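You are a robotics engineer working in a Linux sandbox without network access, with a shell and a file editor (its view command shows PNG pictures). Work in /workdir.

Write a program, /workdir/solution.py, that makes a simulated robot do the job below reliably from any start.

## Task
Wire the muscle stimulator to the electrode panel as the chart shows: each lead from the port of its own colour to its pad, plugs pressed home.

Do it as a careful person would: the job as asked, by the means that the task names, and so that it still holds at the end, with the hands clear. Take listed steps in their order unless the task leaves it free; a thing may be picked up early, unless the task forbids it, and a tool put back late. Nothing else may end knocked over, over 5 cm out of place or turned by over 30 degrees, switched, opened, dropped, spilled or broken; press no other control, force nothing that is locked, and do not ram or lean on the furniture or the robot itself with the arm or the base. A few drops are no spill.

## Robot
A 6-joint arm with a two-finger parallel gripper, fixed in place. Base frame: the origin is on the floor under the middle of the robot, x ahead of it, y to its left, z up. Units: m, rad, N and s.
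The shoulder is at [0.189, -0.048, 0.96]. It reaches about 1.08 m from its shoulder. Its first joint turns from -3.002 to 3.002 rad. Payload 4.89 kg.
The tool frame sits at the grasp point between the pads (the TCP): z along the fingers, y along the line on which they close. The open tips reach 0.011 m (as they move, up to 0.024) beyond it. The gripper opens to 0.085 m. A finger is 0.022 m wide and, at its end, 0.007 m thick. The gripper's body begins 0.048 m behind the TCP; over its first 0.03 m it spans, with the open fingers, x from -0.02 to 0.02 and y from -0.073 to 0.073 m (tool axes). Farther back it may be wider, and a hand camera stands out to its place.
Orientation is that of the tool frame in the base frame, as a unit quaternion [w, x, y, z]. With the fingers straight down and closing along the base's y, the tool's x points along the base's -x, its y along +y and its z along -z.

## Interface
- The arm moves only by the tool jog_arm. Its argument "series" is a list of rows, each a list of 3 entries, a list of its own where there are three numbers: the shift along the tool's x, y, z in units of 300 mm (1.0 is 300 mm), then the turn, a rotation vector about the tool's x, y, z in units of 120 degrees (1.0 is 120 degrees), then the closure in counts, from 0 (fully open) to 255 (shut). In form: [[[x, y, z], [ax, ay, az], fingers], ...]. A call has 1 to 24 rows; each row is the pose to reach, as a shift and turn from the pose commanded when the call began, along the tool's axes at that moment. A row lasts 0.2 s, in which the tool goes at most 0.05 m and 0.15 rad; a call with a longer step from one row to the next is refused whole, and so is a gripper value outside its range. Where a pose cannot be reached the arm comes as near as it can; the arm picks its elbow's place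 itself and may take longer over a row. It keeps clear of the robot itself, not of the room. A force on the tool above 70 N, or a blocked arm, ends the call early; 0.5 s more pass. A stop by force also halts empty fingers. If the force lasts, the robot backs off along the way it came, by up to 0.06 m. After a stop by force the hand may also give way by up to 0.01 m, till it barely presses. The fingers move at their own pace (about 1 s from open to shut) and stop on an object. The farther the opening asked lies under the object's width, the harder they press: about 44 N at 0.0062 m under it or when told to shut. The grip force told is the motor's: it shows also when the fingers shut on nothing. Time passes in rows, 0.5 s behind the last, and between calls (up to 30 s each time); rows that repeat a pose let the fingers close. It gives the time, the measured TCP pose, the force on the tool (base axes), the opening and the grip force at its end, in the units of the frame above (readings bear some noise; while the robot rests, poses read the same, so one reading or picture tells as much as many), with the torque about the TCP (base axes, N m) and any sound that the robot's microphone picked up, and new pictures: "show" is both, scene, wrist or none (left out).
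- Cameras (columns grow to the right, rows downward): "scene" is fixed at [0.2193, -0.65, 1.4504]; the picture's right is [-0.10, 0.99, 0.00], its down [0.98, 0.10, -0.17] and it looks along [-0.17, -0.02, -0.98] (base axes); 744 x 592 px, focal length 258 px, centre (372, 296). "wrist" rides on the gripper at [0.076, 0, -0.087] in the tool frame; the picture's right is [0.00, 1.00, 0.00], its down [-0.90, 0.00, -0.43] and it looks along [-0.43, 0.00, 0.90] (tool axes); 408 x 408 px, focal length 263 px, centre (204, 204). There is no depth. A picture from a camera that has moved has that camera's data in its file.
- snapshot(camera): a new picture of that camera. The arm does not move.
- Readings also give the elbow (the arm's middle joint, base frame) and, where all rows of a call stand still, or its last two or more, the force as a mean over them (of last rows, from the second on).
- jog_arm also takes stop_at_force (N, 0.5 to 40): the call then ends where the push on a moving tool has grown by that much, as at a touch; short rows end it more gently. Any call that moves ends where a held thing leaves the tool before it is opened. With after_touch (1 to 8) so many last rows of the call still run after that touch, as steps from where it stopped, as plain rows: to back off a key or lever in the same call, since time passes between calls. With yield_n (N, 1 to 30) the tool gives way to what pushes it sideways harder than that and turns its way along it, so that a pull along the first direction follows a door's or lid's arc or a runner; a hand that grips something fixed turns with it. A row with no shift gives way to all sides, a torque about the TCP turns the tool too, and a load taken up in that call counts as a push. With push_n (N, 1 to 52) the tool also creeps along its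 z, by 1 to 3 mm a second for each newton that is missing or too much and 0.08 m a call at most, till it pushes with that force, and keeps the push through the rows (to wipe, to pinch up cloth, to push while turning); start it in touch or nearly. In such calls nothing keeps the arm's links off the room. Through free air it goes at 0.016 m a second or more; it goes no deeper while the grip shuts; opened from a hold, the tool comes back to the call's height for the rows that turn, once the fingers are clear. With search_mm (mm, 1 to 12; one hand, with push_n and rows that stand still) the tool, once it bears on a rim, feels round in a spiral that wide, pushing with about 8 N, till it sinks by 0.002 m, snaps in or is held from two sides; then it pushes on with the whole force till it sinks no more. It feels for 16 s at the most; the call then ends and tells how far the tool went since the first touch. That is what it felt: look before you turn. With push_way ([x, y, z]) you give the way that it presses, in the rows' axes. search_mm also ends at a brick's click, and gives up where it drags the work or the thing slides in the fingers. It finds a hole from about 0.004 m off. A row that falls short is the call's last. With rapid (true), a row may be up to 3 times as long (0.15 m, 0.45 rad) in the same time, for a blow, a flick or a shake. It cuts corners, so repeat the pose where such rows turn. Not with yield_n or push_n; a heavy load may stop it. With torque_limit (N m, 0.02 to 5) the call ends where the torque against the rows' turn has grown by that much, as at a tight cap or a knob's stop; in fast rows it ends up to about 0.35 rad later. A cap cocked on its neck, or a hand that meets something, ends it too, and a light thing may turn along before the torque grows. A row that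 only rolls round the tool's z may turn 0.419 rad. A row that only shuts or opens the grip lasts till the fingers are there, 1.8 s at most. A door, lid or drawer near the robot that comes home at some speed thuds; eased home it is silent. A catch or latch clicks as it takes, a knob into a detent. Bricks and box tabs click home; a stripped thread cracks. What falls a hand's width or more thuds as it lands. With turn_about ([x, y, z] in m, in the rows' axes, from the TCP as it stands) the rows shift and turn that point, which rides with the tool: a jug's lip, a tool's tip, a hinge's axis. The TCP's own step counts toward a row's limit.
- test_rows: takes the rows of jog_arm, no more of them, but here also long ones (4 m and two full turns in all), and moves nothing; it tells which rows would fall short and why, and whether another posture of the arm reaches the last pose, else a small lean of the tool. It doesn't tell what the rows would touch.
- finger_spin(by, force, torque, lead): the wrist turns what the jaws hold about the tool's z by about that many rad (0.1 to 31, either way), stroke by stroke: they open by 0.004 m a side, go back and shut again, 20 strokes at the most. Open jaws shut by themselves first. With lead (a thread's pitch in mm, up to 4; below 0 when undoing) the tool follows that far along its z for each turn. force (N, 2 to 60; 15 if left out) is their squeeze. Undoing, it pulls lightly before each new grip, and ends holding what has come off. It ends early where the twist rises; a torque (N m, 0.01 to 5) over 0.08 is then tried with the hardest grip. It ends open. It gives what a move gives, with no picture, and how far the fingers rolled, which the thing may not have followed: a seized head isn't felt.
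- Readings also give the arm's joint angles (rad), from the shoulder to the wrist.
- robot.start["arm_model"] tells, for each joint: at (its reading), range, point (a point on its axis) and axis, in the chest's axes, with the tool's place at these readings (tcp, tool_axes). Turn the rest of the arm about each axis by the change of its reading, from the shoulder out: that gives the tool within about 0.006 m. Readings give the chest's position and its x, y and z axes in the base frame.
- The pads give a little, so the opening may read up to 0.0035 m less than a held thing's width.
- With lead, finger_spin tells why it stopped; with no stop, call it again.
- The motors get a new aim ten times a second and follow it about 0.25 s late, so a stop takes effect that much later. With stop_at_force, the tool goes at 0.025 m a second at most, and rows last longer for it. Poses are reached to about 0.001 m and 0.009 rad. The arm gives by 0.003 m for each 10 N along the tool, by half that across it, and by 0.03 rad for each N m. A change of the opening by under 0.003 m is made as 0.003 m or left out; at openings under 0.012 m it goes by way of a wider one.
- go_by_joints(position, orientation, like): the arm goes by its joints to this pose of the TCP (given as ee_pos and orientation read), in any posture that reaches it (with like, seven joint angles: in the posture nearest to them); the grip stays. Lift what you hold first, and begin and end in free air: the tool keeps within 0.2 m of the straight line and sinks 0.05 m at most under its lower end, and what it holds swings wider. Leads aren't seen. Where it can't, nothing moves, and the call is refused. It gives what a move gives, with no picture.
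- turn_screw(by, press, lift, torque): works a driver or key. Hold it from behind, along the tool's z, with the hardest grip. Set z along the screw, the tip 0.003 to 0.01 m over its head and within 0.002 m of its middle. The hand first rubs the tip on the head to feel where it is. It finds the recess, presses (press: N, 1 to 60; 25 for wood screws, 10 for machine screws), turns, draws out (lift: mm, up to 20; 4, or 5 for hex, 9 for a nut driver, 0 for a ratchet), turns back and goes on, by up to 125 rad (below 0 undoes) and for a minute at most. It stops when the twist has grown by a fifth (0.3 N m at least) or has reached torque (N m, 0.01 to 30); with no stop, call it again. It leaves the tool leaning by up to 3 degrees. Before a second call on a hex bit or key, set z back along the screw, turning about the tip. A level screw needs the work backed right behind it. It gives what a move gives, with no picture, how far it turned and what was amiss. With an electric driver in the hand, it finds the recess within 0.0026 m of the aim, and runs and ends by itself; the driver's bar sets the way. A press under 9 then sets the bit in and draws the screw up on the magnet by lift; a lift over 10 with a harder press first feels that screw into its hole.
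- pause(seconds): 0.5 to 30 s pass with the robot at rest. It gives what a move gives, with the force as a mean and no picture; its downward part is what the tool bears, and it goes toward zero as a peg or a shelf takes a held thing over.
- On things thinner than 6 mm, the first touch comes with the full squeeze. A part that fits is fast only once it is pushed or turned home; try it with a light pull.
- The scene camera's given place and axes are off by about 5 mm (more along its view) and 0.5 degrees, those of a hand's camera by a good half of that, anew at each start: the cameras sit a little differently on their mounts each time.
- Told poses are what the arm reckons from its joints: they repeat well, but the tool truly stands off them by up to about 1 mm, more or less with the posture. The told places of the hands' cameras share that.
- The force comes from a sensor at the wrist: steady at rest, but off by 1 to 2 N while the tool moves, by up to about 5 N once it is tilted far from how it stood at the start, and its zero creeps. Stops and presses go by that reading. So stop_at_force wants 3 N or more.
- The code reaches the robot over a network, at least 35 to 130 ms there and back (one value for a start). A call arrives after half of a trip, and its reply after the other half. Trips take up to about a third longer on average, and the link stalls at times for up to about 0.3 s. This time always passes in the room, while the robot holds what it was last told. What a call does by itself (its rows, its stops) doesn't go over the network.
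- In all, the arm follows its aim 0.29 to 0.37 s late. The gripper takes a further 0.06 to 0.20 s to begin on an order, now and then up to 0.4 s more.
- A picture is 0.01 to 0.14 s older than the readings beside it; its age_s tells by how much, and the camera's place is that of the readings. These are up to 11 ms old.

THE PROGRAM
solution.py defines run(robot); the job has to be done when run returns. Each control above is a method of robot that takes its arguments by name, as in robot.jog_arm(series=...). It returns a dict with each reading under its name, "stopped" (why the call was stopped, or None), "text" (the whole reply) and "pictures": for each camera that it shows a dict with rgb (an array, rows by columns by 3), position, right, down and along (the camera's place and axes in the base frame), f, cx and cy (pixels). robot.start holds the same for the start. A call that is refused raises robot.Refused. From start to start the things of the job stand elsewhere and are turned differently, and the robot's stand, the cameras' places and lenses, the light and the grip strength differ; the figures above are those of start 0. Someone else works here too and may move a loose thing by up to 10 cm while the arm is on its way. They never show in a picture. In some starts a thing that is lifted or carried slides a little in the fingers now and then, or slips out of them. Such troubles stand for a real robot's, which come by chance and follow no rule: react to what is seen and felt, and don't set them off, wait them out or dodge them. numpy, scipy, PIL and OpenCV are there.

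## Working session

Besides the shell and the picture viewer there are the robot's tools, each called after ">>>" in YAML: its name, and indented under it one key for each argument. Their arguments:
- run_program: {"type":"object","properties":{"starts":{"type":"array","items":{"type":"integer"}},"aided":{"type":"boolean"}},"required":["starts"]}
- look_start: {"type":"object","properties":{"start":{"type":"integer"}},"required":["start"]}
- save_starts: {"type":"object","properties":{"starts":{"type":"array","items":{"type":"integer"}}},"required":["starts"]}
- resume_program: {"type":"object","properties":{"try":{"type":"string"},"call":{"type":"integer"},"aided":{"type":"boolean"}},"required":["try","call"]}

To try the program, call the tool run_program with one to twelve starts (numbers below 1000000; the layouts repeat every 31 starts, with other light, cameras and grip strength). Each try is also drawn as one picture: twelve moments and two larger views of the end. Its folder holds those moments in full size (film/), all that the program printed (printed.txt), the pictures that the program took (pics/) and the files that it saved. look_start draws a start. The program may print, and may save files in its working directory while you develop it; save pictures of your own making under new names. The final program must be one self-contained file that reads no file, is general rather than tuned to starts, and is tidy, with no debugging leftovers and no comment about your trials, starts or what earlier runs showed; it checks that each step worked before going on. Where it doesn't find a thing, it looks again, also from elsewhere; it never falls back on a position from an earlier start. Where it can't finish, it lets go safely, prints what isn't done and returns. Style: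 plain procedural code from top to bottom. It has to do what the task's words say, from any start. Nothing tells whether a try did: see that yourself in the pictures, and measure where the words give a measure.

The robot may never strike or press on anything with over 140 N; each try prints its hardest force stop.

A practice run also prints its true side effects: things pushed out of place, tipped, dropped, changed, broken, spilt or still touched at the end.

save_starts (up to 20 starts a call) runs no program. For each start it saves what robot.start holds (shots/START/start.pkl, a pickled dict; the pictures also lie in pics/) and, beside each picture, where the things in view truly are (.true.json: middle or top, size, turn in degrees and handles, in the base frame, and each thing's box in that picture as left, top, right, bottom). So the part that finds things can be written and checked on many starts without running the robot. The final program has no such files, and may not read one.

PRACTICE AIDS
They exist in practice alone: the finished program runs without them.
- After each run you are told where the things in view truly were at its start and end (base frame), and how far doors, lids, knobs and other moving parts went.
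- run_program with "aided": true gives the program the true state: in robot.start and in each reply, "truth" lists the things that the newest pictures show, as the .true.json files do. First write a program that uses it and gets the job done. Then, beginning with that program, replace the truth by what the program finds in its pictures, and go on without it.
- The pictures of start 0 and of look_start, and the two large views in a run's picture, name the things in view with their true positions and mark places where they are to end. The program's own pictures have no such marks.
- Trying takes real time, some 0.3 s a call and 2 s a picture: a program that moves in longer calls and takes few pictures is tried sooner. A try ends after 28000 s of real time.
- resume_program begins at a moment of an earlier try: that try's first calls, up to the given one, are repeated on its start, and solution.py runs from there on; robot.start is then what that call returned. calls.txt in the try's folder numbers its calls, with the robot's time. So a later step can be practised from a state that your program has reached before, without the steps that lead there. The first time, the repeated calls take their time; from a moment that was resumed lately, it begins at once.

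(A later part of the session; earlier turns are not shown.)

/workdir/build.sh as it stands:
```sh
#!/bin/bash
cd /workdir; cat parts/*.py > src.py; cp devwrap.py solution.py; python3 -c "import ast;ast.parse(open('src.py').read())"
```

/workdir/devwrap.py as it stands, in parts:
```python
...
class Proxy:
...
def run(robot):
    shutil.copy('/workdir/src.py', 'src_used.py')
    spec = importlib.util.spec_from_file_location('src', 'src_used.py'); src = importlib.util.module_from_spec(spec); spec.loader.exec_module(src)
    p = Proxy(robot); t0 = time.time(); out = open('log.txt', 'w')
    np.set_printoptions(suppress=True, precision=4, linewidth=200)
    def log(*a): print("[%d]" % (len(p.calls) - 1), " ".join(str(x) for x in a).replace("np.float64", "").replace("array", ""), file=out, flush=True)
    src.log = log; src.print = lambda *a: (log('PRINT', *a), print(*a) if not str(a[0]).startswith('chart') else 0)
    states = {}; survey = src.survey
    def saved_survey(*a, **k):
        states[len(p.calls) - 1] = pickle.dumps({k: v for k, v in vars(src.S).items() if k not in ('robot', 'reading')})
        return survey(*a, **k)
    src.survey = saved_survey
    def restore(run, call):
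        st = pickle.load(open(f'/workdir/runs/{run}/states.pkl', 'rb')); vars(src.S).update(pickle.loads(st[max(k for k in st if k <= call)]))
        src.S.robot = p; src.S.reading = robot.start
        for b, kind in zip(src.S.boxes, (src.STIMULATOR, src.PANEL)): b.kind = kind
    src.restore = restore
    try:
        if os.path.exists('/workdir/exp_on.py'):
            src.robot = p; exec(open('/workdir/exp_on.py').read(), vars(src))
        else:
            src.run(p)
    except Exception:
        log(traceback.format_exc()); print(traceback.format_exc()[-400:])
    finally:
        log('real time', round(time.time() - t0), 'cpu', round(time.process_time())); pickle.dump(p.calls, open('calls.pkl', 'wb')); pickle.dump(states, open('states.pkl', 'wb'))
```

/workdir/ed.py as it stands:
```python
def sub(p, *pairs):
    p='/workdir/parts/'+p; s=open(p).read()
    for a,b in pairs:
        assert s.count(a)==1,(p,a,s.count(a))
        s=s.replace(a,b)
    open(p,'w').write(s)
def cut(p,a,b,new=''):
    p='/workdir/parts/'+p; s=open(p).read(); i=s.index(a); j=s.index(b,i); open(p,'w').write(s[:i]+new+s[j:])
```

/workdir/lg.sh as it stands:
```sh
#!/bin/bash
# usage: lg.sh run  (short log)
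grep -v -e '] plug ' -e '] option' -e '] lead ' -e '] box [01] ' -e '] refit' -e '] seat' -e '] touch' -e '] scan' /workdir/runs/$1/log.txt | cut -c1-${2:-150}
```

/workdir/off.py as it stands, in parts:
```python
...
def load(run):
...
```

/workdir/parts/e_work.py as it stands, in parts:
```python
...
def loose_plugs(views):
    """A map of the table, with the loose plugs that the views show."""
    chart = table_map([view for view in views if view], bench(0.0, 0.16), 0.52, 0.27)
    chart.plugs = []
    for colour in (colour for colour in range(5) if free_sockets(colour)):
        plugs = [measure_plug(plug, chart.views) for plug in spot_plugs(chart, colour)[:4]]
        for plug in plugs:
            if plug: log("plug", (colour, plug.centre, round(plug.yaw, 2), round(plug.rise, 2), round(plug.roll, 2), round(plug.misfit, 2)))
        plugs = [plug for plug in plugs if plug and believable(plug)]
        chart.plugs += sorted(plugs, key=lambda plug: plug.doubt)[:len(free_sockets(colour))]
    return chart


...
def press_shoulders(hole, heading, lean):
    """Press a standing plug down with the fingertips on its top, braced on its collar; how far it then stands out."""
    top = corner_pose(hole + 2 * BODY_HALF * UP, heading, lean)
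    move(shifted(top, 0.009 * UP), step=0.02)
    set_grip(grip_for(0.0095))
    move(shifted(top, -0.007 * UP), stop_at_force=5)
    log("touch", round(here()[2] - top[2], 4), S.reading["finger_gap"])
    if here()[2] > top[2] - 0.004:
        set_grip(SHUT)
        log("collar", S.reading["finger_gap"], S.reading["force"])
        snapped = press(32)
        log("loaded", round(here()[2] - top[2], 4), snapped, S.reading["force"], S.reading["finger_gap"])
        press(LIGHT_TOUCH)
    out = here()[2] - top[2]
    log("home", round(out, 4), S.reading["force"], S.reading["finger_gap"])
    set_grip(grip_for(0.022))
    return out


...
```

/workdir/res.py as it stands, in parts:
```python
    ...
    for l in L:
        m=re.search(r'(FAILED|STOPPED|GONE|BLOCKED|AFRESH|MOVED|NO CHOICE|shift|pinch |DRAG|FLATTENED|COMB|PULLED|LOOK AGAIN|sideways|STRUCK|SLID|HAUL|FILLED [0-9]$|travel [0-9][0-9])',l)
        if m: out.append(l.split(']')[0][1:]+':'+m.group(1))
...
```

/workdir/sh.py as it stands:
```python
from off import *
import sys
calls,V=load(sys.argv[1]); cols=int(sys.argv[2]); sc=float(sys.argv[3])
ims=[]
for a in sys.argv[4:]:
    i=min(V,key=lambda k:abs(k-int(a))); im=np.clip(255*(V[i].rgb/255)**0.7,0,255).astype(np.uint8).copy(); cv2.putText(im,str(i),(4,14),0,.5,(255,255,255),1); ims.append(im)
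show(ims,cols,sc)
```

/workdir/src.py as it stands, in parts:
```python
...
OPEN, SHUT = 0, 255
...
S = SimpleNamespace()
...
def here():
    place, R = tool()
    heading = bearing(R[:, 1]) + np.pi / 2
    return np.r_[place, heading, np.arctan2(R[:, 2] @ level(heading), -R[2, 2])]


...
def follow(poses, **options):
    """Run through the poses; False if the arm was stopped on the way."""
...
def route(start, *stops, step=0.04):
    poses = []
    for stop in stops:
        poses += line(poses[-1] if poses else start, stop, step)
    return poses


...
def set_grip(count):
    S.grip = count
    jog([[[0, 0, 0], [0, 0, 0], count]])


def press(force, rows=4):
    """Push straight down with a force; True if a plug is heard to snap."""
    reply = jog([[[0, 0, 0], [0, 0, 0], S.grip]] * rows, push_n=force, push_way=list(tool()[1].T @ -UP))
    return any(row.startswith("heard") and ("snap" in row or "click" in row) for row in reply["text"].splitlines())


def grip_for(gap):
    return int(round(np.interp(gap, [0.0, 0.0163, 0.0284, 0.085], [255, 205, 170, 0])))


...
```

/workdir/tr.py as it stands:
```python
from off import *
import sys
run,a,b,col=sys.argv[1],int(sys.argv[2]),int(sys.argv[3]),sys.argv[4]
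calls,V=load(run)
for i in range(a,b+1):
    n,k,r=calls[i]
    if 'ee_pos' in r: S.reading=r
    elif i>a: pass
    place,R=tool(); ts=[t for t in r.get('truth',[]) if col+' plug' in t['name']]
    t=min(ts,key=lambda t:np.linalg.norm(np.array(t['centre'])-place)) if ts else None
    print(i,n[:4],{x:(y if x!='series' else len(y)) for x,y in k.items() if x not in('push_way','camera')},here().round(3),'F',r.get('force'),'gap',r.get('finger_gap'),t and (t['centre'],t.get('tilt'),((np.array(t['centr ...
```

View /workdir/v/a.png

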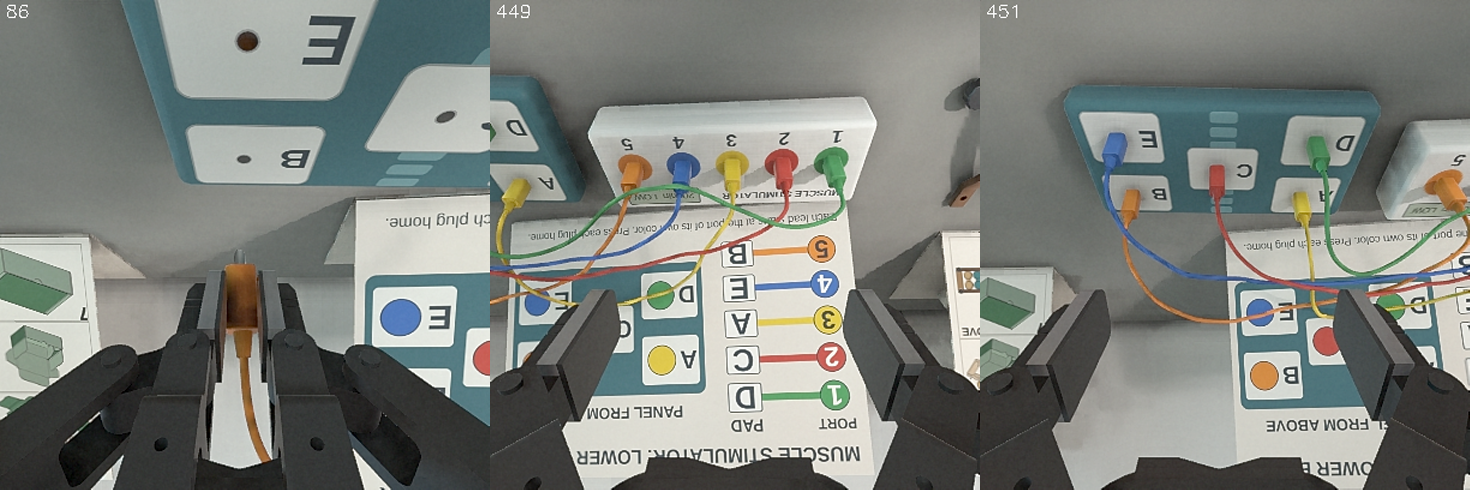

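```bash
cd /workdir && cat > sl.py <<'E'
import glob,pickle,sys,re,numpy as np
from scipy.spatial.transform import Rotation
names=['green','red','yellow','blue','orange']; n=0
for d in sorted(glob.glob('/workdir/runs/%s_*'%sys.argv[1])):
    calls=pickle.load(open(d+'/calls.pkl','rb')); out=[]
    def rel(i,col):
        r=calls[i][2]; w,x,y,z=r['orientation']; R=Rotation.from_quat([x,y,z,w]).as_matrix()
        c=[(np.array(t['centre'])-r['ee_pos'])@R*1000 for t in r.get('truth',[]) if t['name']==names[col]+' plug']
        return min(c,key=np.linalg.norm) if c else None
    for l in open(d+'/log.txt'):
        m=re.match(r'\[(\d+)\] CHOICE (\d)',l)
        if m: col=int(m.group(2))
        m=re.match(r'\[(\d+)\] seat',l)
        if m: a=int(m.group(1))
        m=re.match(r'\[(\d+)\] (hover|CARRY)',l)
        if m:
            n+=1; P=[(i,rel(i,col)) for i in range(a,int(m.group(1))+1) if 'ee_pos' in calls[i][2]]; P=[p for p in P if p[1] is not None]
            for (i,p),(j,q) in zip(P,P[1:]):
                if np.linalg.norm(p-q)>2.5: out.append((j,names[col],(q-p).round(0).tolist()))
    if out: print(d.split('/')[-1],out)
print(n)
E
python3 sl.py '02[458]'; python3 sl.py 030; python3 sl.py 018
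```

```text
024_start11 [(102, 'orange', [0.0, -1.0, 4.0]), (314, 'red', [0.0, -1.0, 3.0])]
024_start6 [(104, 'orange', [-0.0, -0.0, 3.0]), (294, 'green', [-1.0, 0.0, 3.0]), (374, 'blue', [-2.0, 0.0, 3.0]), (457, 'yellow', [-0.0, 0.0, 3.0])]
028_start25 [(80, 'orange', [0.0, 0.0, 3.0]), (261, 'red', [-2.0, -1.0, 1.0])]
221
030_start38 [(48, 'orange', [-1.0, -3.0, 2.0]), (137, 'yellow', [-2.0, -2.0, 2.0]), (209, 'blue', [-2.0, -3.0, 2.0]), (281, 'red', [-0.0, -2.0, 2.0]), (352, 'green', [-1.0, -3.0, 2.0]), (386, 'green', [-2.0, -1.0, 1.0])]
030_start39 [(211, 'blue', [-2.0, 2.0, 1.0])]
91
018_start11 [(97, 'blue', [0.0, -2.0, 2.0])]
018_start6 [(1633, 'green', [-1.0, 1.0, 2.0])]
89
```

```bash
cd /workdir && python3 - <<'E'
from ed import *
sub('e_work.py',
('''        for plug in plugs:
            if plug: log("plug", (colour, plug.centre, round(plug.yaw, 2), round(plug.rise, 2), round(plug.roll, 2), round(plug.misfit, 2)))
''','''        log("plug", [(colour, plug.centre, round(plug.yaw, 2), round(plug.rise, 2), round(plug.roll, 2), round(plug.misfit, 2)) for plug in plugs if plug])
'''),
('''        snapped = press(32)
        log("loaded", round(here()[2] - top[2], 4), snapped, ''','''        press(32)
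        log("loaded", round(here()[2] - top[2], 4), '''))
E
cat > final.sh <<'E'
#!/bin/bash
cd /workdir; cat parts/*.py | grep -v -E '^\s*(if [^:]*: )?log\(' > clean.py; python3 -c "import ast;ast.parse(open('clean.py').read())" && cp clean.py solution.py; grep -n 'log(' solution.py; awk 'length>120{print FILENAME": "FNR": "length}' solution.py; wc -l solution.py
E
chmod +x final.sh; ./final.sh; python3 -m pyflakes solution.py 2>&1 | head
```

```text
solution.py: 629: 122
solution.py: 661: 124
solution.py: 778: 121
solution.py: 787: 121
solution.py: 794: 130
solution.py: 805: 125
solution.py: 806: 124
solution.py: 891: 122
solution.py: 945: 133
solution.py: 1101: 122
solution.py: 1102: 124
solution.py: 1174: 121
solution.py: 1320: 125
solution.py: 1436: 121
1525 solution.py
python3.13: No module named pyflakes
```

```bash
cd /workdir && python3 - <<'E'
s=open('devwrap.py').read()
s=s.replace("    src.restore = restore\n","    src.restore = restore\n    if os.path.exists('/workdir/faults_on.py'): exec(open('/workdir/faults_on.py').read(), vars(src))\n")
open('devwrap.py','w').write(s)
E
cat > faults.py <<'E'
import os as _os, zlib as _z
_rng = np.random.default_rng(_z.crc32(str(np.round(np.array(_os.getpid()))).encode()))
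_drops = set(_rng.choice(np.arange(1, 12), 3, replace=False).tolist()); _boxat = int(_rng.integers(1, 12)); _count = [0]
MOST_ROUNDS = 32
_plan = plan_approach; _take = take
def plan_approach(hold, where, cables):
    out = _plan(hold, where, cables); _count[0] += 1
    if _count[0] in _drops:
        poses = route(here(), *out[3], step=0.025); k = int(len(poses) * _rng.uniform(0.3, 1.0)) + 1
        follow(poses[:k]); set_grip(grip_for(0.02)); set_grip(grip_for(0.02)); set_grip(SHUT)
        log("SLID: injected drop", k, len(poses), here(), S.reading["finger_gap"])
        return out[0], out[1], out[2], [here()]
    return out
E
cp faults.py faults_on.py; ./build.sh
```

```text
(no output)
```

>>> run_program:
  starts: [45,50,31,35,37,40]
  aided: true

```text
start 45: the program ran to its end; ended at 1257 s after 791 calls; force stops 0; side effects: none; picture: runs/031_start45/film.png
truly, at the start (base frame, m): blue lead middle [0.659, -0.395, 0.743]; blue plug middle [0.89, -0.414, 0.747], turned -163.0 degrees; blue plug middle [0.428, -0.375, 0.747], turned 154.0 degrees; yellow lead middle [0.576, -0.367, 0.743]; yellow plug middle [0.808, -0.37, 0.747], turned 159.0 degrees; yellow plug middle [0.345, -0.364, 0.747], turned 177.0 degrees; green lead middle [0.53, -0.446, 0.743]; green plug middle [0.762, -0.447, 0.747], turned -150.0 degrees; green plug middle [0.299, -0.445, 0.747], turned 167.0 degrees; orange lead middle [0.574, -0.495, 0.743]; orange plug middle [0.806, -0.496, 0.747], turned 160.0 degrees; orange plug middle [0.343, -0.495, 0.747], turned 178.0 degrees; red lead middle [0.55, -0.525, 0.743]; red plug middle [0.782, -0.525, 0.747], turned 175.0 degrees; red plug middle [0.318, -0.525, 0.747], turned 166.0 degrees
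truly, at the end (base frame, m): blue lead middle [0.487, -0.625, 0.832]; blue plug middle [0.317, -0.616, 0.786], turned -174.0 degrees; blue plug middle [0.646, -0.605, 0.799], turned -176.0 degrees; yellow lead middle [0.707, -0.462, 0.763]; yellow plug middle [0.705, -0.619, 0.793], turned 51.0 degrees; yellow plug middle [0.694, -0.313, 0.643], turned -86.0 degrees; green lead middle [0.625, -0.588, 0.817]; green plug middle [0.778, -0.595, 0.799], turned -85.0 degrees; green plug middle [0.48, -0.599, 0.786], turned 96.0 degrees; orange lead middle [0.468, -0.696, 0.856]; orange plug middle [0.602, -0.608, 0.799], turned -85.0 degrees; orange plug middle [0.324, -0.678, 0.786], turned 96.0 degrees; red lead middle [0.566, -0.657, 0.852]; red plug middle [0.734, -0.599, 0.799], turned -85.0 degrees; red plug middle [0.402, -0.638, 0.786], turned 73.0 degrees; muscle stimulator middle [0.691, -0.61, 0.762], turned -176.0 degrees
truly, parts that move: green mailer left inner wall turns from 90 (shut) to 0 (open) degrees: 0 at the start, 0 to 0 on the way, 0 at the end
not done: the lead from port 3 to pad A is not plugged in

start 50: the program ran to its end; ended at 954 s after 573 calls; force stops 0; side effects: none; picture: runs/031_start50/film.png
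truly, at the start (base frame, m): blue lead middle [0.526, -0.271, 0.743]; blue plug middle [0.758, -0.28, 0.747], turned -160.0 degrees; blue plug middle [0.295, -0.261, 0.747], turned 156.0 degrees; yellow lead middle [0.455, -0.321, 0.743]; yellow plug middle [0.686, -0.324, 0.747], turned 159.0 degrees; yellow plug middle [0.223, -0.318, 0.747], turned 177.0 degrees; green lead middle [0.596, -0.35, 0.743]; green plug middle [0.827, -0.365, 0.747], turned -154.0 degrees; green plug middle [0.365, -0.334, 0.747], turned 164.0 degrees; orange lead middle [0.476, -0.384, 0.743]; orange plug middle [0.707, -0.391, 0.747], turned 158.0 degrees; orange plug middle [0.244, -0.376, 0.747], turned 176.0 degrees; red lead middle [0.449, -0.416, 0.743]; red plug middle [0.68, -0.421, 0.747], turned 171.0 degrees; red plug middle [0.217, -0.411, 0.747], turned 163.0 degrees
truly, at the end (base frame, m): blue lead middle [0.433, -0.569, 0.851]; blue plug middle [0.272, -0.539, 0.786], turned -178.0 degrees; blue plug middle [0.596, -0.566, 0.799], turned 94.0 degrees; yellow lead middle [0.506, -0.602, 0.833]; yellow plug middle [0.64, -0.559, 0.799], turned -84.0 degrees; yellow plug middle [0.444, -0.573, 0.786], turned 5.0 degrees; green lead middle [0.558, -0.555, 0.852]; green plug middle [0.727, -0.545, 0.799], turned -84.0 degrees; green plug middle [0.434, -0.511, 0.786], turned 96.0 degrees; orange lead middle [0.414, -0.641, 0.862]; orange plug middle [0.553, -0.573, 0.799], turned -85.0 degrees; orange plug middle [0.282, -0.6, 0.786], turned 96.0 degrees; red lead middle [0.508, -0.575, 0.852]; red plug middle [0.683, -0.552, 0.799], turned -85.0 degrees; red plug middle [0.358, -0.556, 0.786], turned 85.0 degrees; back electrode panel middle [0.363, -0.555, 0.756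], turned -170.0 degrees
truly, parts that move: green mailer left inner wall turns from 90 (shut) to 0 (open) degrees: 0 at the start, 0 to 0 on the way, 0 at the end

start 31: the program ran to its end; ended at 760 s after 487 calls; force stops 0; side effects: none; picture: runs/031_start31/film.png
truly, at the start (base frame, m): blue lead middle [0.328, -0.389, 0.743]; blue plug middle [0.359, -0.169, 0.747], turned -127.0 degrees; blue plug middle [0.275, -0.608, 0.747], turned -154.0 degrees; yellow lead middle [0.349, -0.573, 0.743]; yellow plug middle [0.282, -0.351, 0.747], turned -90.0 degrees; yellow plug middle [0.403, -0.798, 0.747], turned -19.0 degrees; green lead middle [0.318, -0.471, 0.745]; green plug middle [0.31, -0.241, 0.747], turned -51.0 degrees; green plug middle [0.341, -0.701, 0.747], turned -57.0 degrees; orange lead middle [0.394, -0.477, 0.743]; orange plug middle [0.393, -0.245, 0.747], turned -108.0 degrees; orange plug middle [0.395, -0.708, 0.747], turned -93.0 degrees; red lead middle [0.435, -0.485, 0.743]; red plug middle [0.435, -0.253, 0.747], turned -98.0 degrees; red plug middle [0.435, -0.717, 0.747], turned -106.0 degrees; curved keeper rail middle [0.455, -0.09, 0.765], turned 0.0 degrees
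truly, at the end (base frame, m): blue lead middle [0.555, -0.568, 0.857]; blue plug middle [0.502, -0.722, 0.786], turned -180.0 degrees; yellow lead middle [0.531, -0.466, 0.799]; yellow plug middle [0.58, -0.565, 0.786], turned -179.0 degrees; green lead middle [0.536, -0.429, 0.832]; green plug middle [0.522, -0.266, 0.799], turned 0.0 degrees; green plug middle [0.518, -0.559, 0.786], turned -179.0 degrees; orange lead middle [0.605, -0.586, 0.856]; orange plug middle [0.54, -0.441, 0.799], turned 1.0 degrees; orange plug middle [0.564, -0.728, 0.786], turned -179.0 degrees; red lead middle [0.558, -0.485, 0.84]; red plug middle [0.526, -0.31, 0.799], turned 0.0 degrees; red plug middle [0.541, -0.643, 0.786], turned 179.0 degrees; back electrode panel middle [0.541, -0.638, 0.756], turned -96.0 degrees; green mailer left inner wall middle [0.391, -0.886, 0.741], turned to 0.0 degrees (shut 90.0, open 0.0); wiring chart middle [0.765, -0.556, 0.873], turned -95.0 degrees
truly, parts that move: green mailer left inner wall turns from 90 (shut) to 0 (open) degrees: 0 at the start, 0 to 0 on the way, 0 at the end

start 35: the program ran to its end; ended at 1177 s after 736 calls; force stops 0; side effects: none; picture: runs/031_start35/film.png
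truly, at the start (base frame, m): blue lead middle [0.552, -0.38, 0.743]; blue plug middle [0.784, -0.37, 0.747], turned -156.0 degrees; blue plug middle [0.321, -0.39, 0.747], turned 161.0 degrees; yellow lead middle [0.621, -0.441, 0.743]; yellow plug middle [0.853, -0.456, 0.747], turned 177.0 degrees; yellow plug middle [0.39, -0.428, 0.747], turned 178.0 degrees; green lead middle [0.549, -0.458, 0.743]; green plug middle [0.781, -0.46, 0.747], turned -164.0 degrees; green plug middle [0.317, -0.458, 0.747], turned 158.0 degrees; orange lead middle [0.55, -0.49, 0.743]; orange plug middle [0.782, -0.49, 0.747], turned 164.0 degrees; orange plug middle [0.318, -0.49, 0.747], turned -179.0 degrees; red lead middle [0.55, -0.525, 0.743]; red plug middle [0.782, -0.525, 0.747], turned 175.0 degrees; red plug middle [0.318, -0.525, 0.747], turned 166.0 degrees; back electrode panel middle [0.41, -0.61, 0.756], turned 180.0 degrees
truly, at the end (base frame, m): blue lead middle [0.507, -0.596, 0.825]; blue plug middle [0.323, -0.579, 0.786], turned -103.0 degrees; blue plug middle [0.65, -0.628, 0.799], turned 78.0 degrees; yellow lead middle [0.57, -0.715, 0.846]; yellow plug middle [0.689, -0.649, 0.799], turned -101.0 degrees; yellow plug middle [0.487, -0.642, 0.786], turned 77.0 degrees; green lead middle [0.614, -0.63, 0.836]; green plug middle [0.767, -0.691, 0.799], turned -102.0 degrees; green plug middle [0.487, -0.579, 0.786], turned -12.0 degrees; orange lead middle [0.479, -0.655, 0.855]; orange plug middle [0.612, -0.607, 0.799], turned 166.0 degrees; orange plug middle [0.323, -0.641, 0.786], turned 168.0 degrees; red lead middle [0.59, -0.588, 0.794]; red plug middle [0.728, -0.67, 0.799], turned -102.0 degrees; red plug middle [0.469, -0.452, 0.747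], turned 112.0 degrees; back electrode panel middle [0.41, -0.61, 0.756], turned 180.0 degrees
truly, parts that move: green mailer left inner wall turns from 90 (shut) to 0 (open) degrees: 0 at the start, 0 to 0 on the way, 0 at the end
not done: the lead from port 2 to pad C is not plugged in

start 37: the program ran to its end; ended at 1066 s after 668 calls; force stops 0; side effects: none; picture: runs/031_start37/film.png
truly, at the start (base frame, m): blue lead middle [0.663, -0.422, 0.743]; blue plug middle [0.893, -0.449, 0.747], turned -161.0 degrees; blue plug middle [0.433, -0.393, 0.747], turned 173.0 degrees; yellow lead middle [0.528, -0.403, 0.743]; yellow plug middle [0.76, -0.399, 0.747], turned 147.0 degrees; yellow plug middle [0.297, -0.407, 0.747], turned 172.0 degrees; green lead middle [0.574, -0.443, 0.744]; green plug middle [0.804, -0.414, 0.747], turned -119.0 degrees; green plug middle [0.343, -0.457, 0.747], turned -3.0 degrees; orange lead middle [0.564, -0.479, 0.743]; orange plug middle [0.796, -0.47, 0.747], turned 162.0 degrees; orange plug middle [0.332, -0.489, 0.747], turned -180.0 degrees; red lead middle [0.499, -0.523, 0.743]; red plug middle [0.73, -0.528, 0.747], turned 171.0 degrees; red plug middle [0.267, -0.518, 0.747], turned 163.0 degrees; green mailer left inner wall middle [0.164, -0.491, 0.741], turned to 0.0 degrees (shut 90.0, open 0.0)
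truly, at the end (base frame, m): blue lead middle [0.489, -0.658, 0.852]; blue plug middle [0.648, -0.606, 0.799], turned -85.0 degrees; blue plug middle [0.329, -0.621, 0.786], turned 114.0 degrees; yellow lead middle [0.568, -0.627, 0.815]; yellow plug middle [0.692, -0.602, 0.799], turned -86.0 degrees; yellow plug middle [0.496, -0.677, 0.786], turned 107.0 degrees; green lead middle [0.7, -0.62, 0.82]; green plug middle [0.798, -0.603, 0.793], turned 156.0 degrees; green plug middle [0.779, -0.593, 0.799], turned 95.0 degrees; orange lead middle [0.478, -0.702, 0.855]; orange plug middle [0.604, -0.611, 0.799], turned -85.0 degrees; orange plug middle [0.332, -0.683, 0.787], turned 96.0 degrees; red lead middle [0.572, -0.64, 0.823]; red plug middle [0.736, -0.597, 0.799], turned -85.0 degrees; red plug middle [0.413, -0.649, 0.786], turned 94.0 degrees; muscle stimulator middle [0.693, -0.61, 0.762], turned -174.0 degrees
truly, parts that move: green mailer left inner wall turns from 90 (shut) to 0 (open) degrees: 0 at the start, 0 to 0 on the way, 0 at the end
not done: the lead from port 1 to pad D is not plugged in

start 40: the program ran to its end; ended at 1335 s after 760 calls; force stops 0; side effects: none; picture: runs/031_start40/film.png
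truly, at the start (base frame, m): blue lead middle [0.567, -0.355, 0.743]; blue plug middle [0.799, -0.363, 0.747], turned -160.0 degrees; blue plug middle [0.336, -0.347, 0.747], turned 157.0 degrees; yellow lead middle [0.43, -0.376, 0.743]; yellow plug middle [0.662, -0.379, 0.747], turned 159.0 degrees; yellow plug middle [0.199, -0.372, 0.747], turned 177.0 degrees; green lead middle [0.594, -0.437, 0.743]; green plug middle [0.822, -0.41, 0.747], turned -145.0 degrees; green plug middle [0.367, -0.455, 0.747], turned -118.0 degrees; orange lead middle [0.51, -0.452, 0.744]; orange plug middle [0.735, -0.432, 0.747], turned 121.0 degrees; orange plug middle [0.28, -0.445, 0.747], turned -143.0 degrees; red lead middle [0.5, -0.475, 0.743]; red plug middle [0.732, -0.475, 0.747], turned 149.0 degrees; red plug middle [0.268, -0.475, 0.747], turned 157.0 degrees
truly, at the end (base frame, m): blue lead middle [0.433, -0.591, 0.821]; blue plug middle [0.594, -0.551, 0.799], turned -88.0 degrees; blue plug middle [0.28, -0.537, 0.786], turned 92.0 degrees; yellow lead middle [0.453, -0.562, 0.814]; yellow plug middle [0.596, -0.567, 0.798], turned -93.0 degrees; yellow plug middle [0.438, -0.612, 0.786], turned -107.0 degrees; green lead middle [0.586, -0.603, 0.819]; green plug middle [0.726, -0.54, 0.799], turned -89.0 degrees; green plug middle [0.444, -0.55, 0.787], turned 91.0 degrees; orange lead middle [0.391, -0.541, 0.801]; orange plug middle [0.55, -0.555, 0.799], turned -102.0 degrees; orange plug middle [0.203, -0.553, 0.752], turned 161.0 degrees; red lead middle [0.524, -0.606, 0.819]; red plug middle [0.682, -0.544, 0.799], turned -78.0 degrees; red plug middle [0.359, -0.574, 0.786], turned 92.0 degrees; muscle stimulator middle [0.639, -0.555, 0.762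], turned -175.0 degrees
truly, parts that move: green mailer left inner wall turns from 90 (shut) to 0 (open) degrees: 0 at the start, 0 to 0 on the way, 0 at the end
not done: the lead from port 3 to pad A is not plugged in
not done: the lead from port 5 to pad B is not plugged in
```

```bash
cd /workdir && sed -i 's/|sideways|/|/' res.py; python3 res.py 031
```

```text
031_start31 [487] real time 936 cpu 58 | grip ['40.1'] | run-ups ['0.015', '0.015', '0.015', '0.03'] | extra probes 2 | home -0.2..0.3
     53:SLID 54:STOPPED 54:FAILED 225:SLID 226:STOPPED 226:FAILED 253:SLID 254:STOPPED 254:FAILED 429:FLATTENED
031_start35 [736] real time 1341 cpu 91 | grip ['43.7'] | run-ups ['0.015', '0.01'] | extra probes 0 | home -6.6..0.5
     35:shift 35:pinch  69:SLID 70:STOPPED 70:FAILED 95:SLID 96:STOPPED 96:FAILED 107:pinch  194:DRAG 251:shift 270:shift 281:FLATTENED 379:SLID 380:STOPPED 380:FAILED 387:shift 398:FLATTENED 435:FAILED 440:pinch  477:FAILED 510:FAILED 543:FAILED 552:shift 607:LOOK AGAIN 683:shift 736:NO CHOICE [736] PRINT not done: the lead from port 2 to pad C is not plugged in 736:FILLED 9
     [(67, 'heard: thud')]
031_start37 [668] real time 1135 cpu 96 | grip ['30.2'] | run-ups ['0.02'] | extra probes 1 | home -0.2..1.1
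     71:shift 104:SLID 105:STOPPED 105:FAILED 123:FLATTENED 151:shift 191:SLID 192:STOPPED 192:FAILED 292:SLID 293:STOPPED 293:FAILED 352:FLATTENED 453:shift 463:pinch  463:shift 470:GONE 481:pinch  481:shift 488:GONE 534:shift 534:pinch  543:LOOK AGAIN 559:pinch  559:HAUL 562:pinch  562:shift 571:LOOK AGAIN 587:pinch  587:HAUL 596:LOOK AGAIN 612:pinch  612:HAUL 621:LOOK AGAIN 637:pinch  637:HAUL 646:LOOK AGAIN 662:pinch  662:HAUL 665:shift 665:pinch  668:NO CHOICE [668] PRINT not done: the lead from port 1 to pad D is not plugged in 668:FILLED 9
031_start40 [760] real time 1400 cpu 123 | grip ['43.4'] | run-ups ['0.115', '0.005'] | extra probes 0 | home 0.1..0.6
     54:SLID 55:STOPPED 55:FAILED 81:SLID 82:STOPPED 82:FAILED 209:SLID 210:STOPPED 210:FAILED 217:shift 220:GONE 226:pinch  226:DRAG 236:pinch  236:DRAG 244:DRAG 254:DRAG 264:shift 264:pinch  264:DRAG 272:shift 272:pinch  272:DRAG 361:FAILED 379:FAILED 384:pinch  384:DRAG 407:FAILED 417:shift 417:pinch  431:shift 431:pinch  482:shift 550:FAILED 573:FLATTENED 597:LOOK AGAIN 611:shift 611:pinch  611:DRAG 624:LOOK AGAIN 638:shift 638:pinch  638:DRAG 651:LOOK AGAIN 665:pinch  665:DRAG 678:LOOK AGAIN 692:pinch  692:DRAG 707:LOOK AGAIN 721:DRAG 736:LOOK AGAIN 750:DRAG [760] PRINT not done: the lead from port 3 to pad A is not plugged in [760] PRINT not done: the lead from port 5 to pad B is not plugged in 760:FILLED 8
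031_start45 [791] real time 1381 cpu 92 | grip ['24.4'] | run-ups ['0.035', '0.01'] | extra probes 21 | home -7.5..0.3
     39:shift 94:shift 166:SLID 167:STOPPED 167:FAILED 191:FLATTENED 196:SLID 197:STOPPED 197:FAILED 239:FAILED 265:SLID 266:STOPPED 266:FAILED 277:pinch  277:DRAG 348:FAILED 397:shift 409:FLATTENED 419:shift 475:shift 657:FLATTENED 705:FAILED 714:LOOK AGAIN 733:GONE 734:FAILED 743:LOOK AGAIN 757:shift 777:LOOK AGAIN 791:NO CHOICE [791] PRINT not done: the lead from port 3 to pad A is not plugged in 791:FILLED 8
     [(241, 'heard: thud')]
031_start50 [573] real time 1112 cpu 77 | grip ['29.7'] | run-ups ['0.02', '0.02', '0.025'] | extra probes 0 | home -0.4..0.4
     41:shift 165:shift 176:FLATTENED 241:SLID 242:STOPPED 242:FAILED 289:shift 309:shift 344:SLID 345:STOPPED 345:FAILED 352:pinch  352:DRAG 381:SLID 382:STOPPED 382:FAILED [573] check (1, 1) -0.0015 0.29 False
```

```bash
cd /workdir && ./lg.sh 031_start35 130 | awk -F'[][]' '$2>=378' | grep -v -e collar -e travel -e swept -e loaded| head -90
```

```text
[379] SLID: injected drop 8 23 [ 0.4119 -0.5252  0.8431  2.3944 -0.0245] 0.0
[379] approach 0.3 turn 0.0 run-up 0.0 1
[380] CARRY STOPPED None 0.0
[380] FAILED
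[387] CHOICE 1 (1, 2) None
[387] shift namespace(lean=0.01, along=0.014, gap=(0.021000000000000005), skew=3.141592653589793, lift=0.0022, price=(4.8303740295
[396] gap 0.0144 43.9 [0.4, 0.6, 1.3]
[398] FLATTENED 0.0144 -0.0001
[399] place [ 0.0682  0.034  -0.0022  0.1388  0.    ]
[408] CHOICE 1 (1, 2) (0.61, (0.027), 0.0, 0.0022, (1.5))
[419] gap 0.014 43.7 [0.2, 0.1, 0.7]
[420] approach 0.2 turn 0.0 run-up 0.0 2
[422] hover [0.     0.0003 0.    ] slide 0.0 0.1 [-0.0015  0.      0.024 ]
[425] probe 0 0 0.0067 [0.5, 2.8, 11.0]
[426] pushed 0.0047 False [1.2, 8.4, 22.9] 0.014
[428] sideways 0.0004 [-4.1, 7.0, 2.2]
[433] home -0.0066 [0.1, 0.3, 2.0] 0.0092
[435] FAILED
[440] CHOICE 1 (1, 2) (0.785, (0.027), 0.0, 0.0022, (0.4))
[440] pinch 0.0 [ 0.4326 -0.5283  0.7649  7.8676  0.    ]
[446] pinched [ 0.0002  0.0001  0.0002 -0.0023  0.    ] 0.0008
[447] place [ 0.0787  0.0278 -0.0012  1.4428  0.    ]
[454] CHOICE 1 (1, 2) (0.7, (0.027), 0.0, 0.0022, (0.8))
[465] gap 0.0136 43.7 [-0.2, -0.1, 0.9]
[466] approach 0.3 turn 0.0 run-up 0.0 2
[468] hover [-0.     -0.0001  0.    ] slide 0.0 0.11 [-0.003   0.      0.0243]
[471] probe 0 0 0.0075 [-1.5, 4.4, 13.9]
[472] pushed 0.0074 False [-2.5, 5.5, 25.9] 0.0136
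[474] sideways 0.0034 [0.0, 1.1, 2.0]
[477] FAILED
[486] CHOICE 1 (1, 2) (0.785, (0.027), 0.0, 0.0022, (0.7))
[497] gap 0.0136 43.8 [-0.4, -1.3, 0.7]
[498] approach 4.3 turn 0.0 run-up 0.0 4
[501] hover [-0.     -0.0003  0.    ] slide -0.0005 0.12 [-0.0027  0.      0.0245]
[504] probe 0 0 0.0064 [-1.8, 2.2, 13.7]
[505] pushed 0.0063 False [-2.3, 3.3, 25.1] 0.0136
[507] sideways 0.0033 [-0.1, 0.7, 1.6]
[510] FAILED
[520] CHOICE 1 (1, 2) (0.785, (0.027), 0.0, 0.0022, (0.7))
[531] gap 0.0136 44.3 [-0.2, -0.5, 1.1]
[532] approach 0.5 turn 0.0 run-up 0.0 2
[534] hover [-0.0001  0.0004  0.    ] slide 0.0 0.12 [-0.0037  0.      0.0245]
[537] probe 0 0 0.0076 [-0.9, 2.4, 12.9]
[538] pushed 0.0075 False [-2.3, 3.7, 25.0] 0.0136
[540] sideways 0.0027 [-1.5, 1.1, 3.4]
[543] FAILED
[552] CHOICE 1 (1, 2) (0.785, (0.027), 0.0, 0.0022, (0.7))
[552] shift namespace(lean=0.01, along=0, gap=(0.027), skew=0.0, lift=0.0022, price=(0.0))
[561] gap 0.0136 44.0 [0.7, 0.6, -0.1]
[562] place [ 0.0302 -0.0028 -0.0063  1.3438  0.    ]
[571] CHOICE 3 (0, 3) (0.785, (0.027), 0.0, 0.0022, (0.0))
[583] gap 0.0136 43.9 [-0.2, 0.3, 0.1]
[584] approach -2.8 turn 0.0 run-up 0.015 2
[587] hover [0.0001 0.0006 0.    ] slide 0.0 0.13 [-0.0041  0.      0.0246]
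[591] probe 0 0 0.0043 [-1.7, 4.6, 12.4]
[592] pushed -0.0007 True [-0.6, 1.3, 23.7] 0.0136
[600] home -0.0003 [0.1, 2.2, 6.4] 0.0076
[607] LOOK AGAIN
[617] CHOICE 3 (1, 4) (0.785, (0.027), 0.0, 0.0022, (0.0))
[628] gap 0.0136 43.7 [-0.1, -0.7, 1.2]
[629] approach 0.2 turn 0.0 run-up 0.0 2
[632] hover [0.     0.0003 0.    ] slide 0.0005 0.1 [-0.004   0.      0.0239]
[635] probe 0 0 0.0051 [0.0, 4.9, 13.0]
[636] pushed 0.0003 True [-1.6, 3.1, 22.3] 0.0136
[644] home -0.0002 [-0.8, 1.4, 6.5] 0.0076
[651] CHOICE 0 (0, 0) (0.785, (0.027), 0.0, 0.0022, (0.0))
[660] gap 0.0136 43.1 [0.4, -0.4, 2.5]
[661] approach -2.9 turn 0.0 run-up 0.0 2
[664] hover [0.0002 0.0004 0.    ] slide 0.002 0.15 [-0.0026  0.      0.0255]
[667] probe 0 0 0.0044 [-1.6, 2.9, 12.5]
[668] pushed -0.0004 True [-0.3, 2.1, 23.0] 0.0136
[676] home 0.0001 [-0.5, 1.3, 7.1] 0.0072
[683] CHOICE 0 (1, 3) None
[683] shift namespace(lean=0.01, along=0.014, gap=(0.03296007992385184), skew=-0.2, lift=0.0022, price=(7.206183410761708))
[692] gap 0.0136 43.8 [0.6, 0.9, 0.4]
[693] place [ 0.053  -0.0264 -0.0001  0.312   0.    ]
[702] CHOICE 0 (1, 3) (0.61, (0.027), 0.0, 0.0022, (1.5))
[713] gap 0.0136 43.5 [0.6, -0.9, -0.4]
[714] approach 1.0 turn 0.0 run-up 0.01 2
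[716] hover [-0.0003  0.      0.    ] slide 0.0005 0.16 [-0.0015  0.      0.0249]
[720] probe 0 0 0.0045 [-1.4, 1.5, 12.4]
[721] pushed -0.0003 True [-2.0, 2.0, 24.6] 0.0136
[729] home 0.0002 [0.0, 0.1, 5.4] 0.0072
[736] NO CHOICE
[736] PRINT not done: the lead from port 2 to pad C is not plugged in
[736] FILLED 9
[736] real time 1341 cpu 91
```

```bash
cd /workdir && python3 sh.py 031_start35 4 0.95 407 410 422 440 456 468 488 501; python3 tr.py 031_start35 423 434 red | cut -c1-190;  python3 tr.py 031_start35 470 472 red | cut -c1-190
```

```text
423 jog_ {'series': 4} [ 0.409 -0.59   0.813  1.358 -0.96 ] F [0.4, 0.3, 1.8] gap 0.014 ([0.405, -0.609, 0.802], 11, array([-2., -0., 22.])) [] 
424 jog_ {'series': 3} [ 0.409 -0.59   0.811  1.35  -0.96 ] F [0.1, 0.4, 1.5] gap 0.014 ([0.405, -0.609, 0.8], 11, array([-2.,  0., 22.])) [] 
425 jog_ {'series': 8, 'push_n': 14.0} [ 0.41  -0.589  0.805  1.348 -0.969] F [0.5, 2.8, 11.0] gap 0.014 ([0.406, -0.607, 0.794], 12, array([-2.,  0., 21.])) [] 
426 jog_ {'series': 4, 'push_n': 26} [ 0.41  -0.587  0.803  1.348 -0.976] F [1.2, 8.4, 22.9] gap 0.014 ([0.406, -0.606, 0.792], 12, array([-2., -0., 22.])) [] 
427 jog_ {'series': 4, 'push_n': 2} [ 0.41  -0.588  0.804  1.353 -0.955] F [2.4, 5.8, 1.7] gap 0.014 ([0.406, -0.606, 0.792], 11, array([-1.,  0., 22.])) [] 
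428 jog_ {'series': 2} [ 0.41  -0.588  0.804  1.346 -0.954] F [-4.1, 7.0, 2.2] gap 0.014 ([0.406, -0.606, 0.792], 11, array([-1., -0., 22.])) [] 
429 jog_ {'series': 2} [ 0.41  -0.588  0.804  1.353 -0.957] F [1.7, 5.2, 1.5] gap 0.014 ([0.406, -0.606, 0.792], 11, array([-1.,  0., 22.])) [] 
430 jog_ {'series': 1} [ 0.41  -0.588  0.804  1.355 -0.955] F [-0.1, 0.3, 1.2] gap 0.0224 ([0.408, -0.594, 0.789], 43, array([ 8., -1., 14.])) [] 
431 jog_ {'series': 3} [ 0.407 -0.599  0.831  1.352 -0.965] F [-0.6, -0.1, 1.4] gap 0.0224 ([0.406, -0.6, 0.793], 26, array([31., -0., 23.])) [] 
432 jog_ {'series': 1} [ 0.407 -0.599  0.831  1.352 -0.965] F [-0.5, 0.4, 1.3] gap 0.0092 ([0.406, -0.6, 0.793], 25, array([30., -1., 23.])) [] 
433 jog_ {'series': 2, 'stop_at_force': 5} [ 0.407 -0.597  0.816  1.358 -0.956] F [0.1, 0.3, 2.0] gap 0.0092 ([0.406, -0.596, 0.79], 38, array([22., -2., 14.])) [] 
434 jog_ {'series': 1} [ 0.407 -0.597  0.816  1.358 -0.956] F [0.3, 0.2, 2.0] gap 0.022 ([0.406, -0.596, 0.791], 37, array([21., -2., 14.])) [] 
470 jog_ {'series': 3} [ 0.409 -0.59   0.812  1.356 -0.872] F [0.1, 0.5, 1.4] gap 0.0136 ([0.405, -0.607, 0.8], 19, array([-2.,  0., 21.])) [] 
471 jog_ {'series': 8, 'push_n': 14.0} [ 0.409 -0.589  0.806  1.351 -0.884] F [-1.5, 4.4, 13.9] gap 0.0136 ([0.405, -0.607, 0.794], 20, array([-2.,  0., 22.])) [] 
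472 jog_ {'series': 4, 'push_n': 26} [ 0.409 -0.589  0.806  1.349 -0.898] F [-2.5, 5.5, 25.9] gap 0.0136 ([0.405, -0.607, 0.794], 21, array([-2.,  0., 22.])) [] 
```

View /workdir/v/a.png

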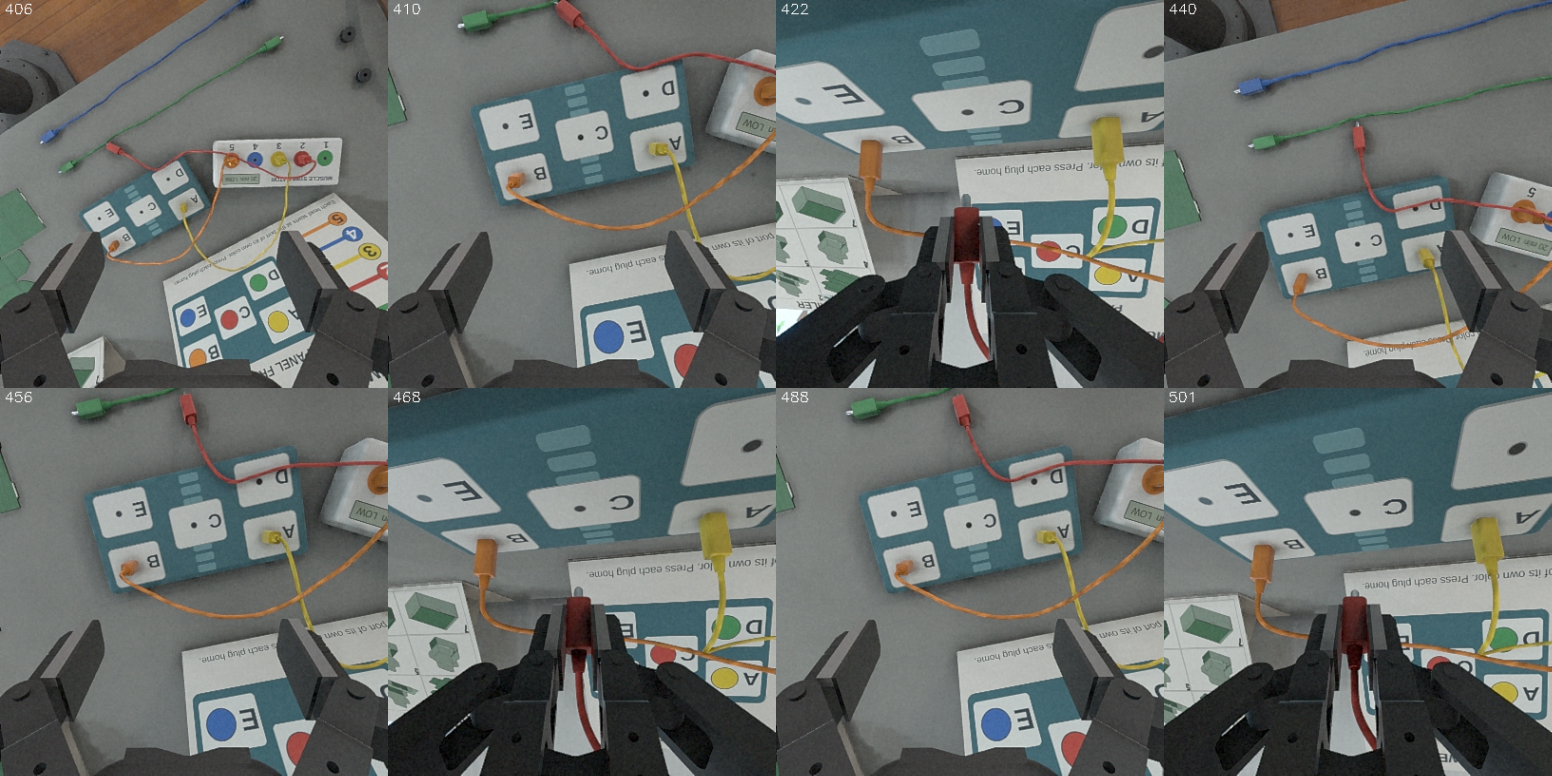

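```bash
cd /workdir && grep -e refit -e seat runs/031_start35/log.txt | awk -F'[][]' '$2>=408 && $2<=535' | cut -c1-120; python3 tr.py 031_start35 459 467 red | cut -c1-190; python3 sh.py 031_start35 4 0.95 416 459 462 494
cat > ti.py <<'E'
import glob,pickle,sys,re,numpy as np
names=['green','red','yellow','blue','orange']; rows=[]
for d in sorted(sum((glob.glob('/workdir/runs/%s_*'%a) for a in sys.argv[1:]),[])):
    calls=pickle.load(open(d+'/calls.pkl','rb'))
    def tr(i,col):
        j=i
        while 'ee_pos' not in calls[j][2]: j-=1
        c=[t for t in calls[i][2].get('truth',[]) if t['name']==names[col]+' plug']
        return min(c,key=lambda t:np.linalg.norm(np.array(t['centre'])-calls[j][2]['ee_pos'])) if c else {}
    for l in open(d+'/log.txt'):
        m=re.match(r'\[(\d+)\] CHOICE (\d)',l)
        if m: col=int(m.group(2))
        m=re.match(r'\[(\d+)\] refit \[(.*)\] \S+ (\S+)',l)
        if m: b=int(m.group(1)); rise=float(m.group(3)); z=float(m.group(2).split()[2])
        m=re.match(r'\[(\d+)\] seat',l)
        if m: a=int(m.group(1))
        m=re.match(r'\[(\d+)\] hover',l)
        if m: rows.append((d.split('/')[-1],int(m.group(1)),round(np.degrees(rise)),z,tr(b,col).get('tilt'),tr(b,col).get('centre',[0]*3)[2],tr(a,col).get('tilt'),tr(int(m.group(1)),col).get('tilt',-1)))
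t=np.array([r[-1] for r in rows]); print(len(t),np.percentile(t,[50,75,90,95,99]))
for r in rows:
    if r[-1]>=6 or abs(r[2])>=5: print(r)
E
python3 ti.py 024 025 028 030 031
```

```text
[413] refit [ 0.4216 -0.474   0.7486] 8.472 -0.04 0.04 0.08 2
[416] refit [ 0.4216 -0.474   0.7496] 8.469 -0.11 0.04 0.09 3
[419] seat [-0.0015  0.      0.024 ] 0.959
[459] refit [ 0.426  -0.4836  0.7499] 7.898 -0.14 0.04 0.07 2
[462] refit [ 0.426  -0.4834  0.7495] 7.896 -0.09 0.04 0.08 3
[465] seat [-0.003   0.      0.0243] 0.873
[491] refit [ 0.424  -0.4843  0.7497] 7.934 -0.12 0.01 0.07 2
[494] refit [ 0.4238 -0.4837  0.7489] 7.928 0.0 0.02 0.09 3
[497] seat [-0.0027  0.      0.0245] 0.791
[525] refit [ 0.4233 -0.4853  0.7509] 7.897 -0.19 0.06 0.07 2
[528] refit [ 0.4233 -0.4852  0.7499] 7.89 -0.13 0.01 0.08 3
[531] seat [-0.0037 -0.      0.0245] 0.783
459 snap {} [ 0.457 -0.504  0.976  1.353  0.226] F None gap None ([0.426, -0.484, 0.752], 65, array([-37., -34., 221.])) [] 
460 jog_ {'series': 3} [ 0.427 -0.493  0.817  1.61   0.566] F [0.2, -0.6, 0.5] gap 0.0272 ([0.426, -0.484, 0.752], 65, array([-28.,  -0.,  60.])) [] 
461 jog_ {'series': 2, 'stop_at_force': 6} [ 0.426 -0.494  0.79   1.619  0.565] F [0.1, -0.8, 0.7] gap 0.0272 ([0.426, -0.484, 0.752], 65, array([-11.,   0.,  38.])) [] 
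462 snap {} [ 0.426 -0.494  0.79   1.619  0.565] F None gap None ([0.426, -0.484, 0.752], 65, array([-11.,   0.,  38.])) [] 
463 jog_ {'series': 2} [ 0.427 -0.495  0.788  1.61   0.603] F [-0.4, -0.4, 0.7] gap 0.0272 ([0.426, -0.484, 0.752], 65, array([-11.,  -0.,  36.])) [] 
464 jog_ {'series': 2, 'stop_at_force': 6} [ 0.426 -0.495  0.771  1.61   0.603] F [-0.3, -0.2, 0.4] gap 0.0272 ([0.426, -0.484, 0.752], 65, array([-2.,  1., 22.])) [] 
465 jog_ {'series': 1} [ 0.426 -0.495  0.771  1.619  0.603] F [-0.2, -0.1, 0.9] gap 0.0136 ([0.425, -0.484, 0.752], 65, array([-2., -0., 22.])) [] 
466 jog_ {'series': 4} [ 0.426 -0.494  0.832  1.619  0.605] F [0.1, -0.4, -0.4] gap 0.0136 ([0.425, -0.484, 0.812], 65, array([-2., -0., 22.])) [] 
467 jog_ {'series': 19} [ 0.408 -0.59   0.855  1.356 -0.872] F [0.3, 0.5, 1.4] gap 0.0136 ([0.404, -0.607, 0.843], 19, array([-2., -0., 21.])) [] 
375 [ 1.    1.    3.    4.3  16.78]
('024_start11', 105, 0, 0.7471, 90, 0.747, 90, 10)
('025_start18', 423, 0, 0.7471, 90, 0.747, 94, 6)
('028_start22', 354, 0, 0.7474, 90, 0.747, 90, 6)
('030_start41', 73, 0, 0.7471, 90, 0.747, 90, 7)
('030_start47', 86, 7, 0.7499, 90, 0.747, 90, 7)
('031_start31', 280, -2, 0.7488, 81, 0.75, 81, 6)
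('031_start31', 433, -40, 0.76, 43, 0.758, 44, 4)
('031_start35', 422, -6, 0.7496, 72, 0.751, 72, 11)
('031_start35', 468, -5, 0.7495, 65, 0.752, 65, 19)
('031_start35', 501, 0, 0.7489, 64, 0.752, 65, 25)
('031_start35', 534, -7, 0.7499, 62, 0.753, 62, 20)
('031_start37', 126, -1, 0.7516, 68, 0.754, 74, 12)
('031_start37', 394, 0, 0.7468, 90, 0.747, 90, 6)
('031_start40', 174, -45, 0.7567, 42, 0.758, 43, 1)
('031_start45', 223, 0, 0.7505, 80, 0.751, 80, 10)
('031_start45', 312, 3, 0.751, 112, 0.751, 112, 20)
('031_start45', 661, 6, 0.7515, 112, 0.752, 112, 16)
('031_start50', 405, -2, 0.7485, 76, 0.751, 78, 10)
```

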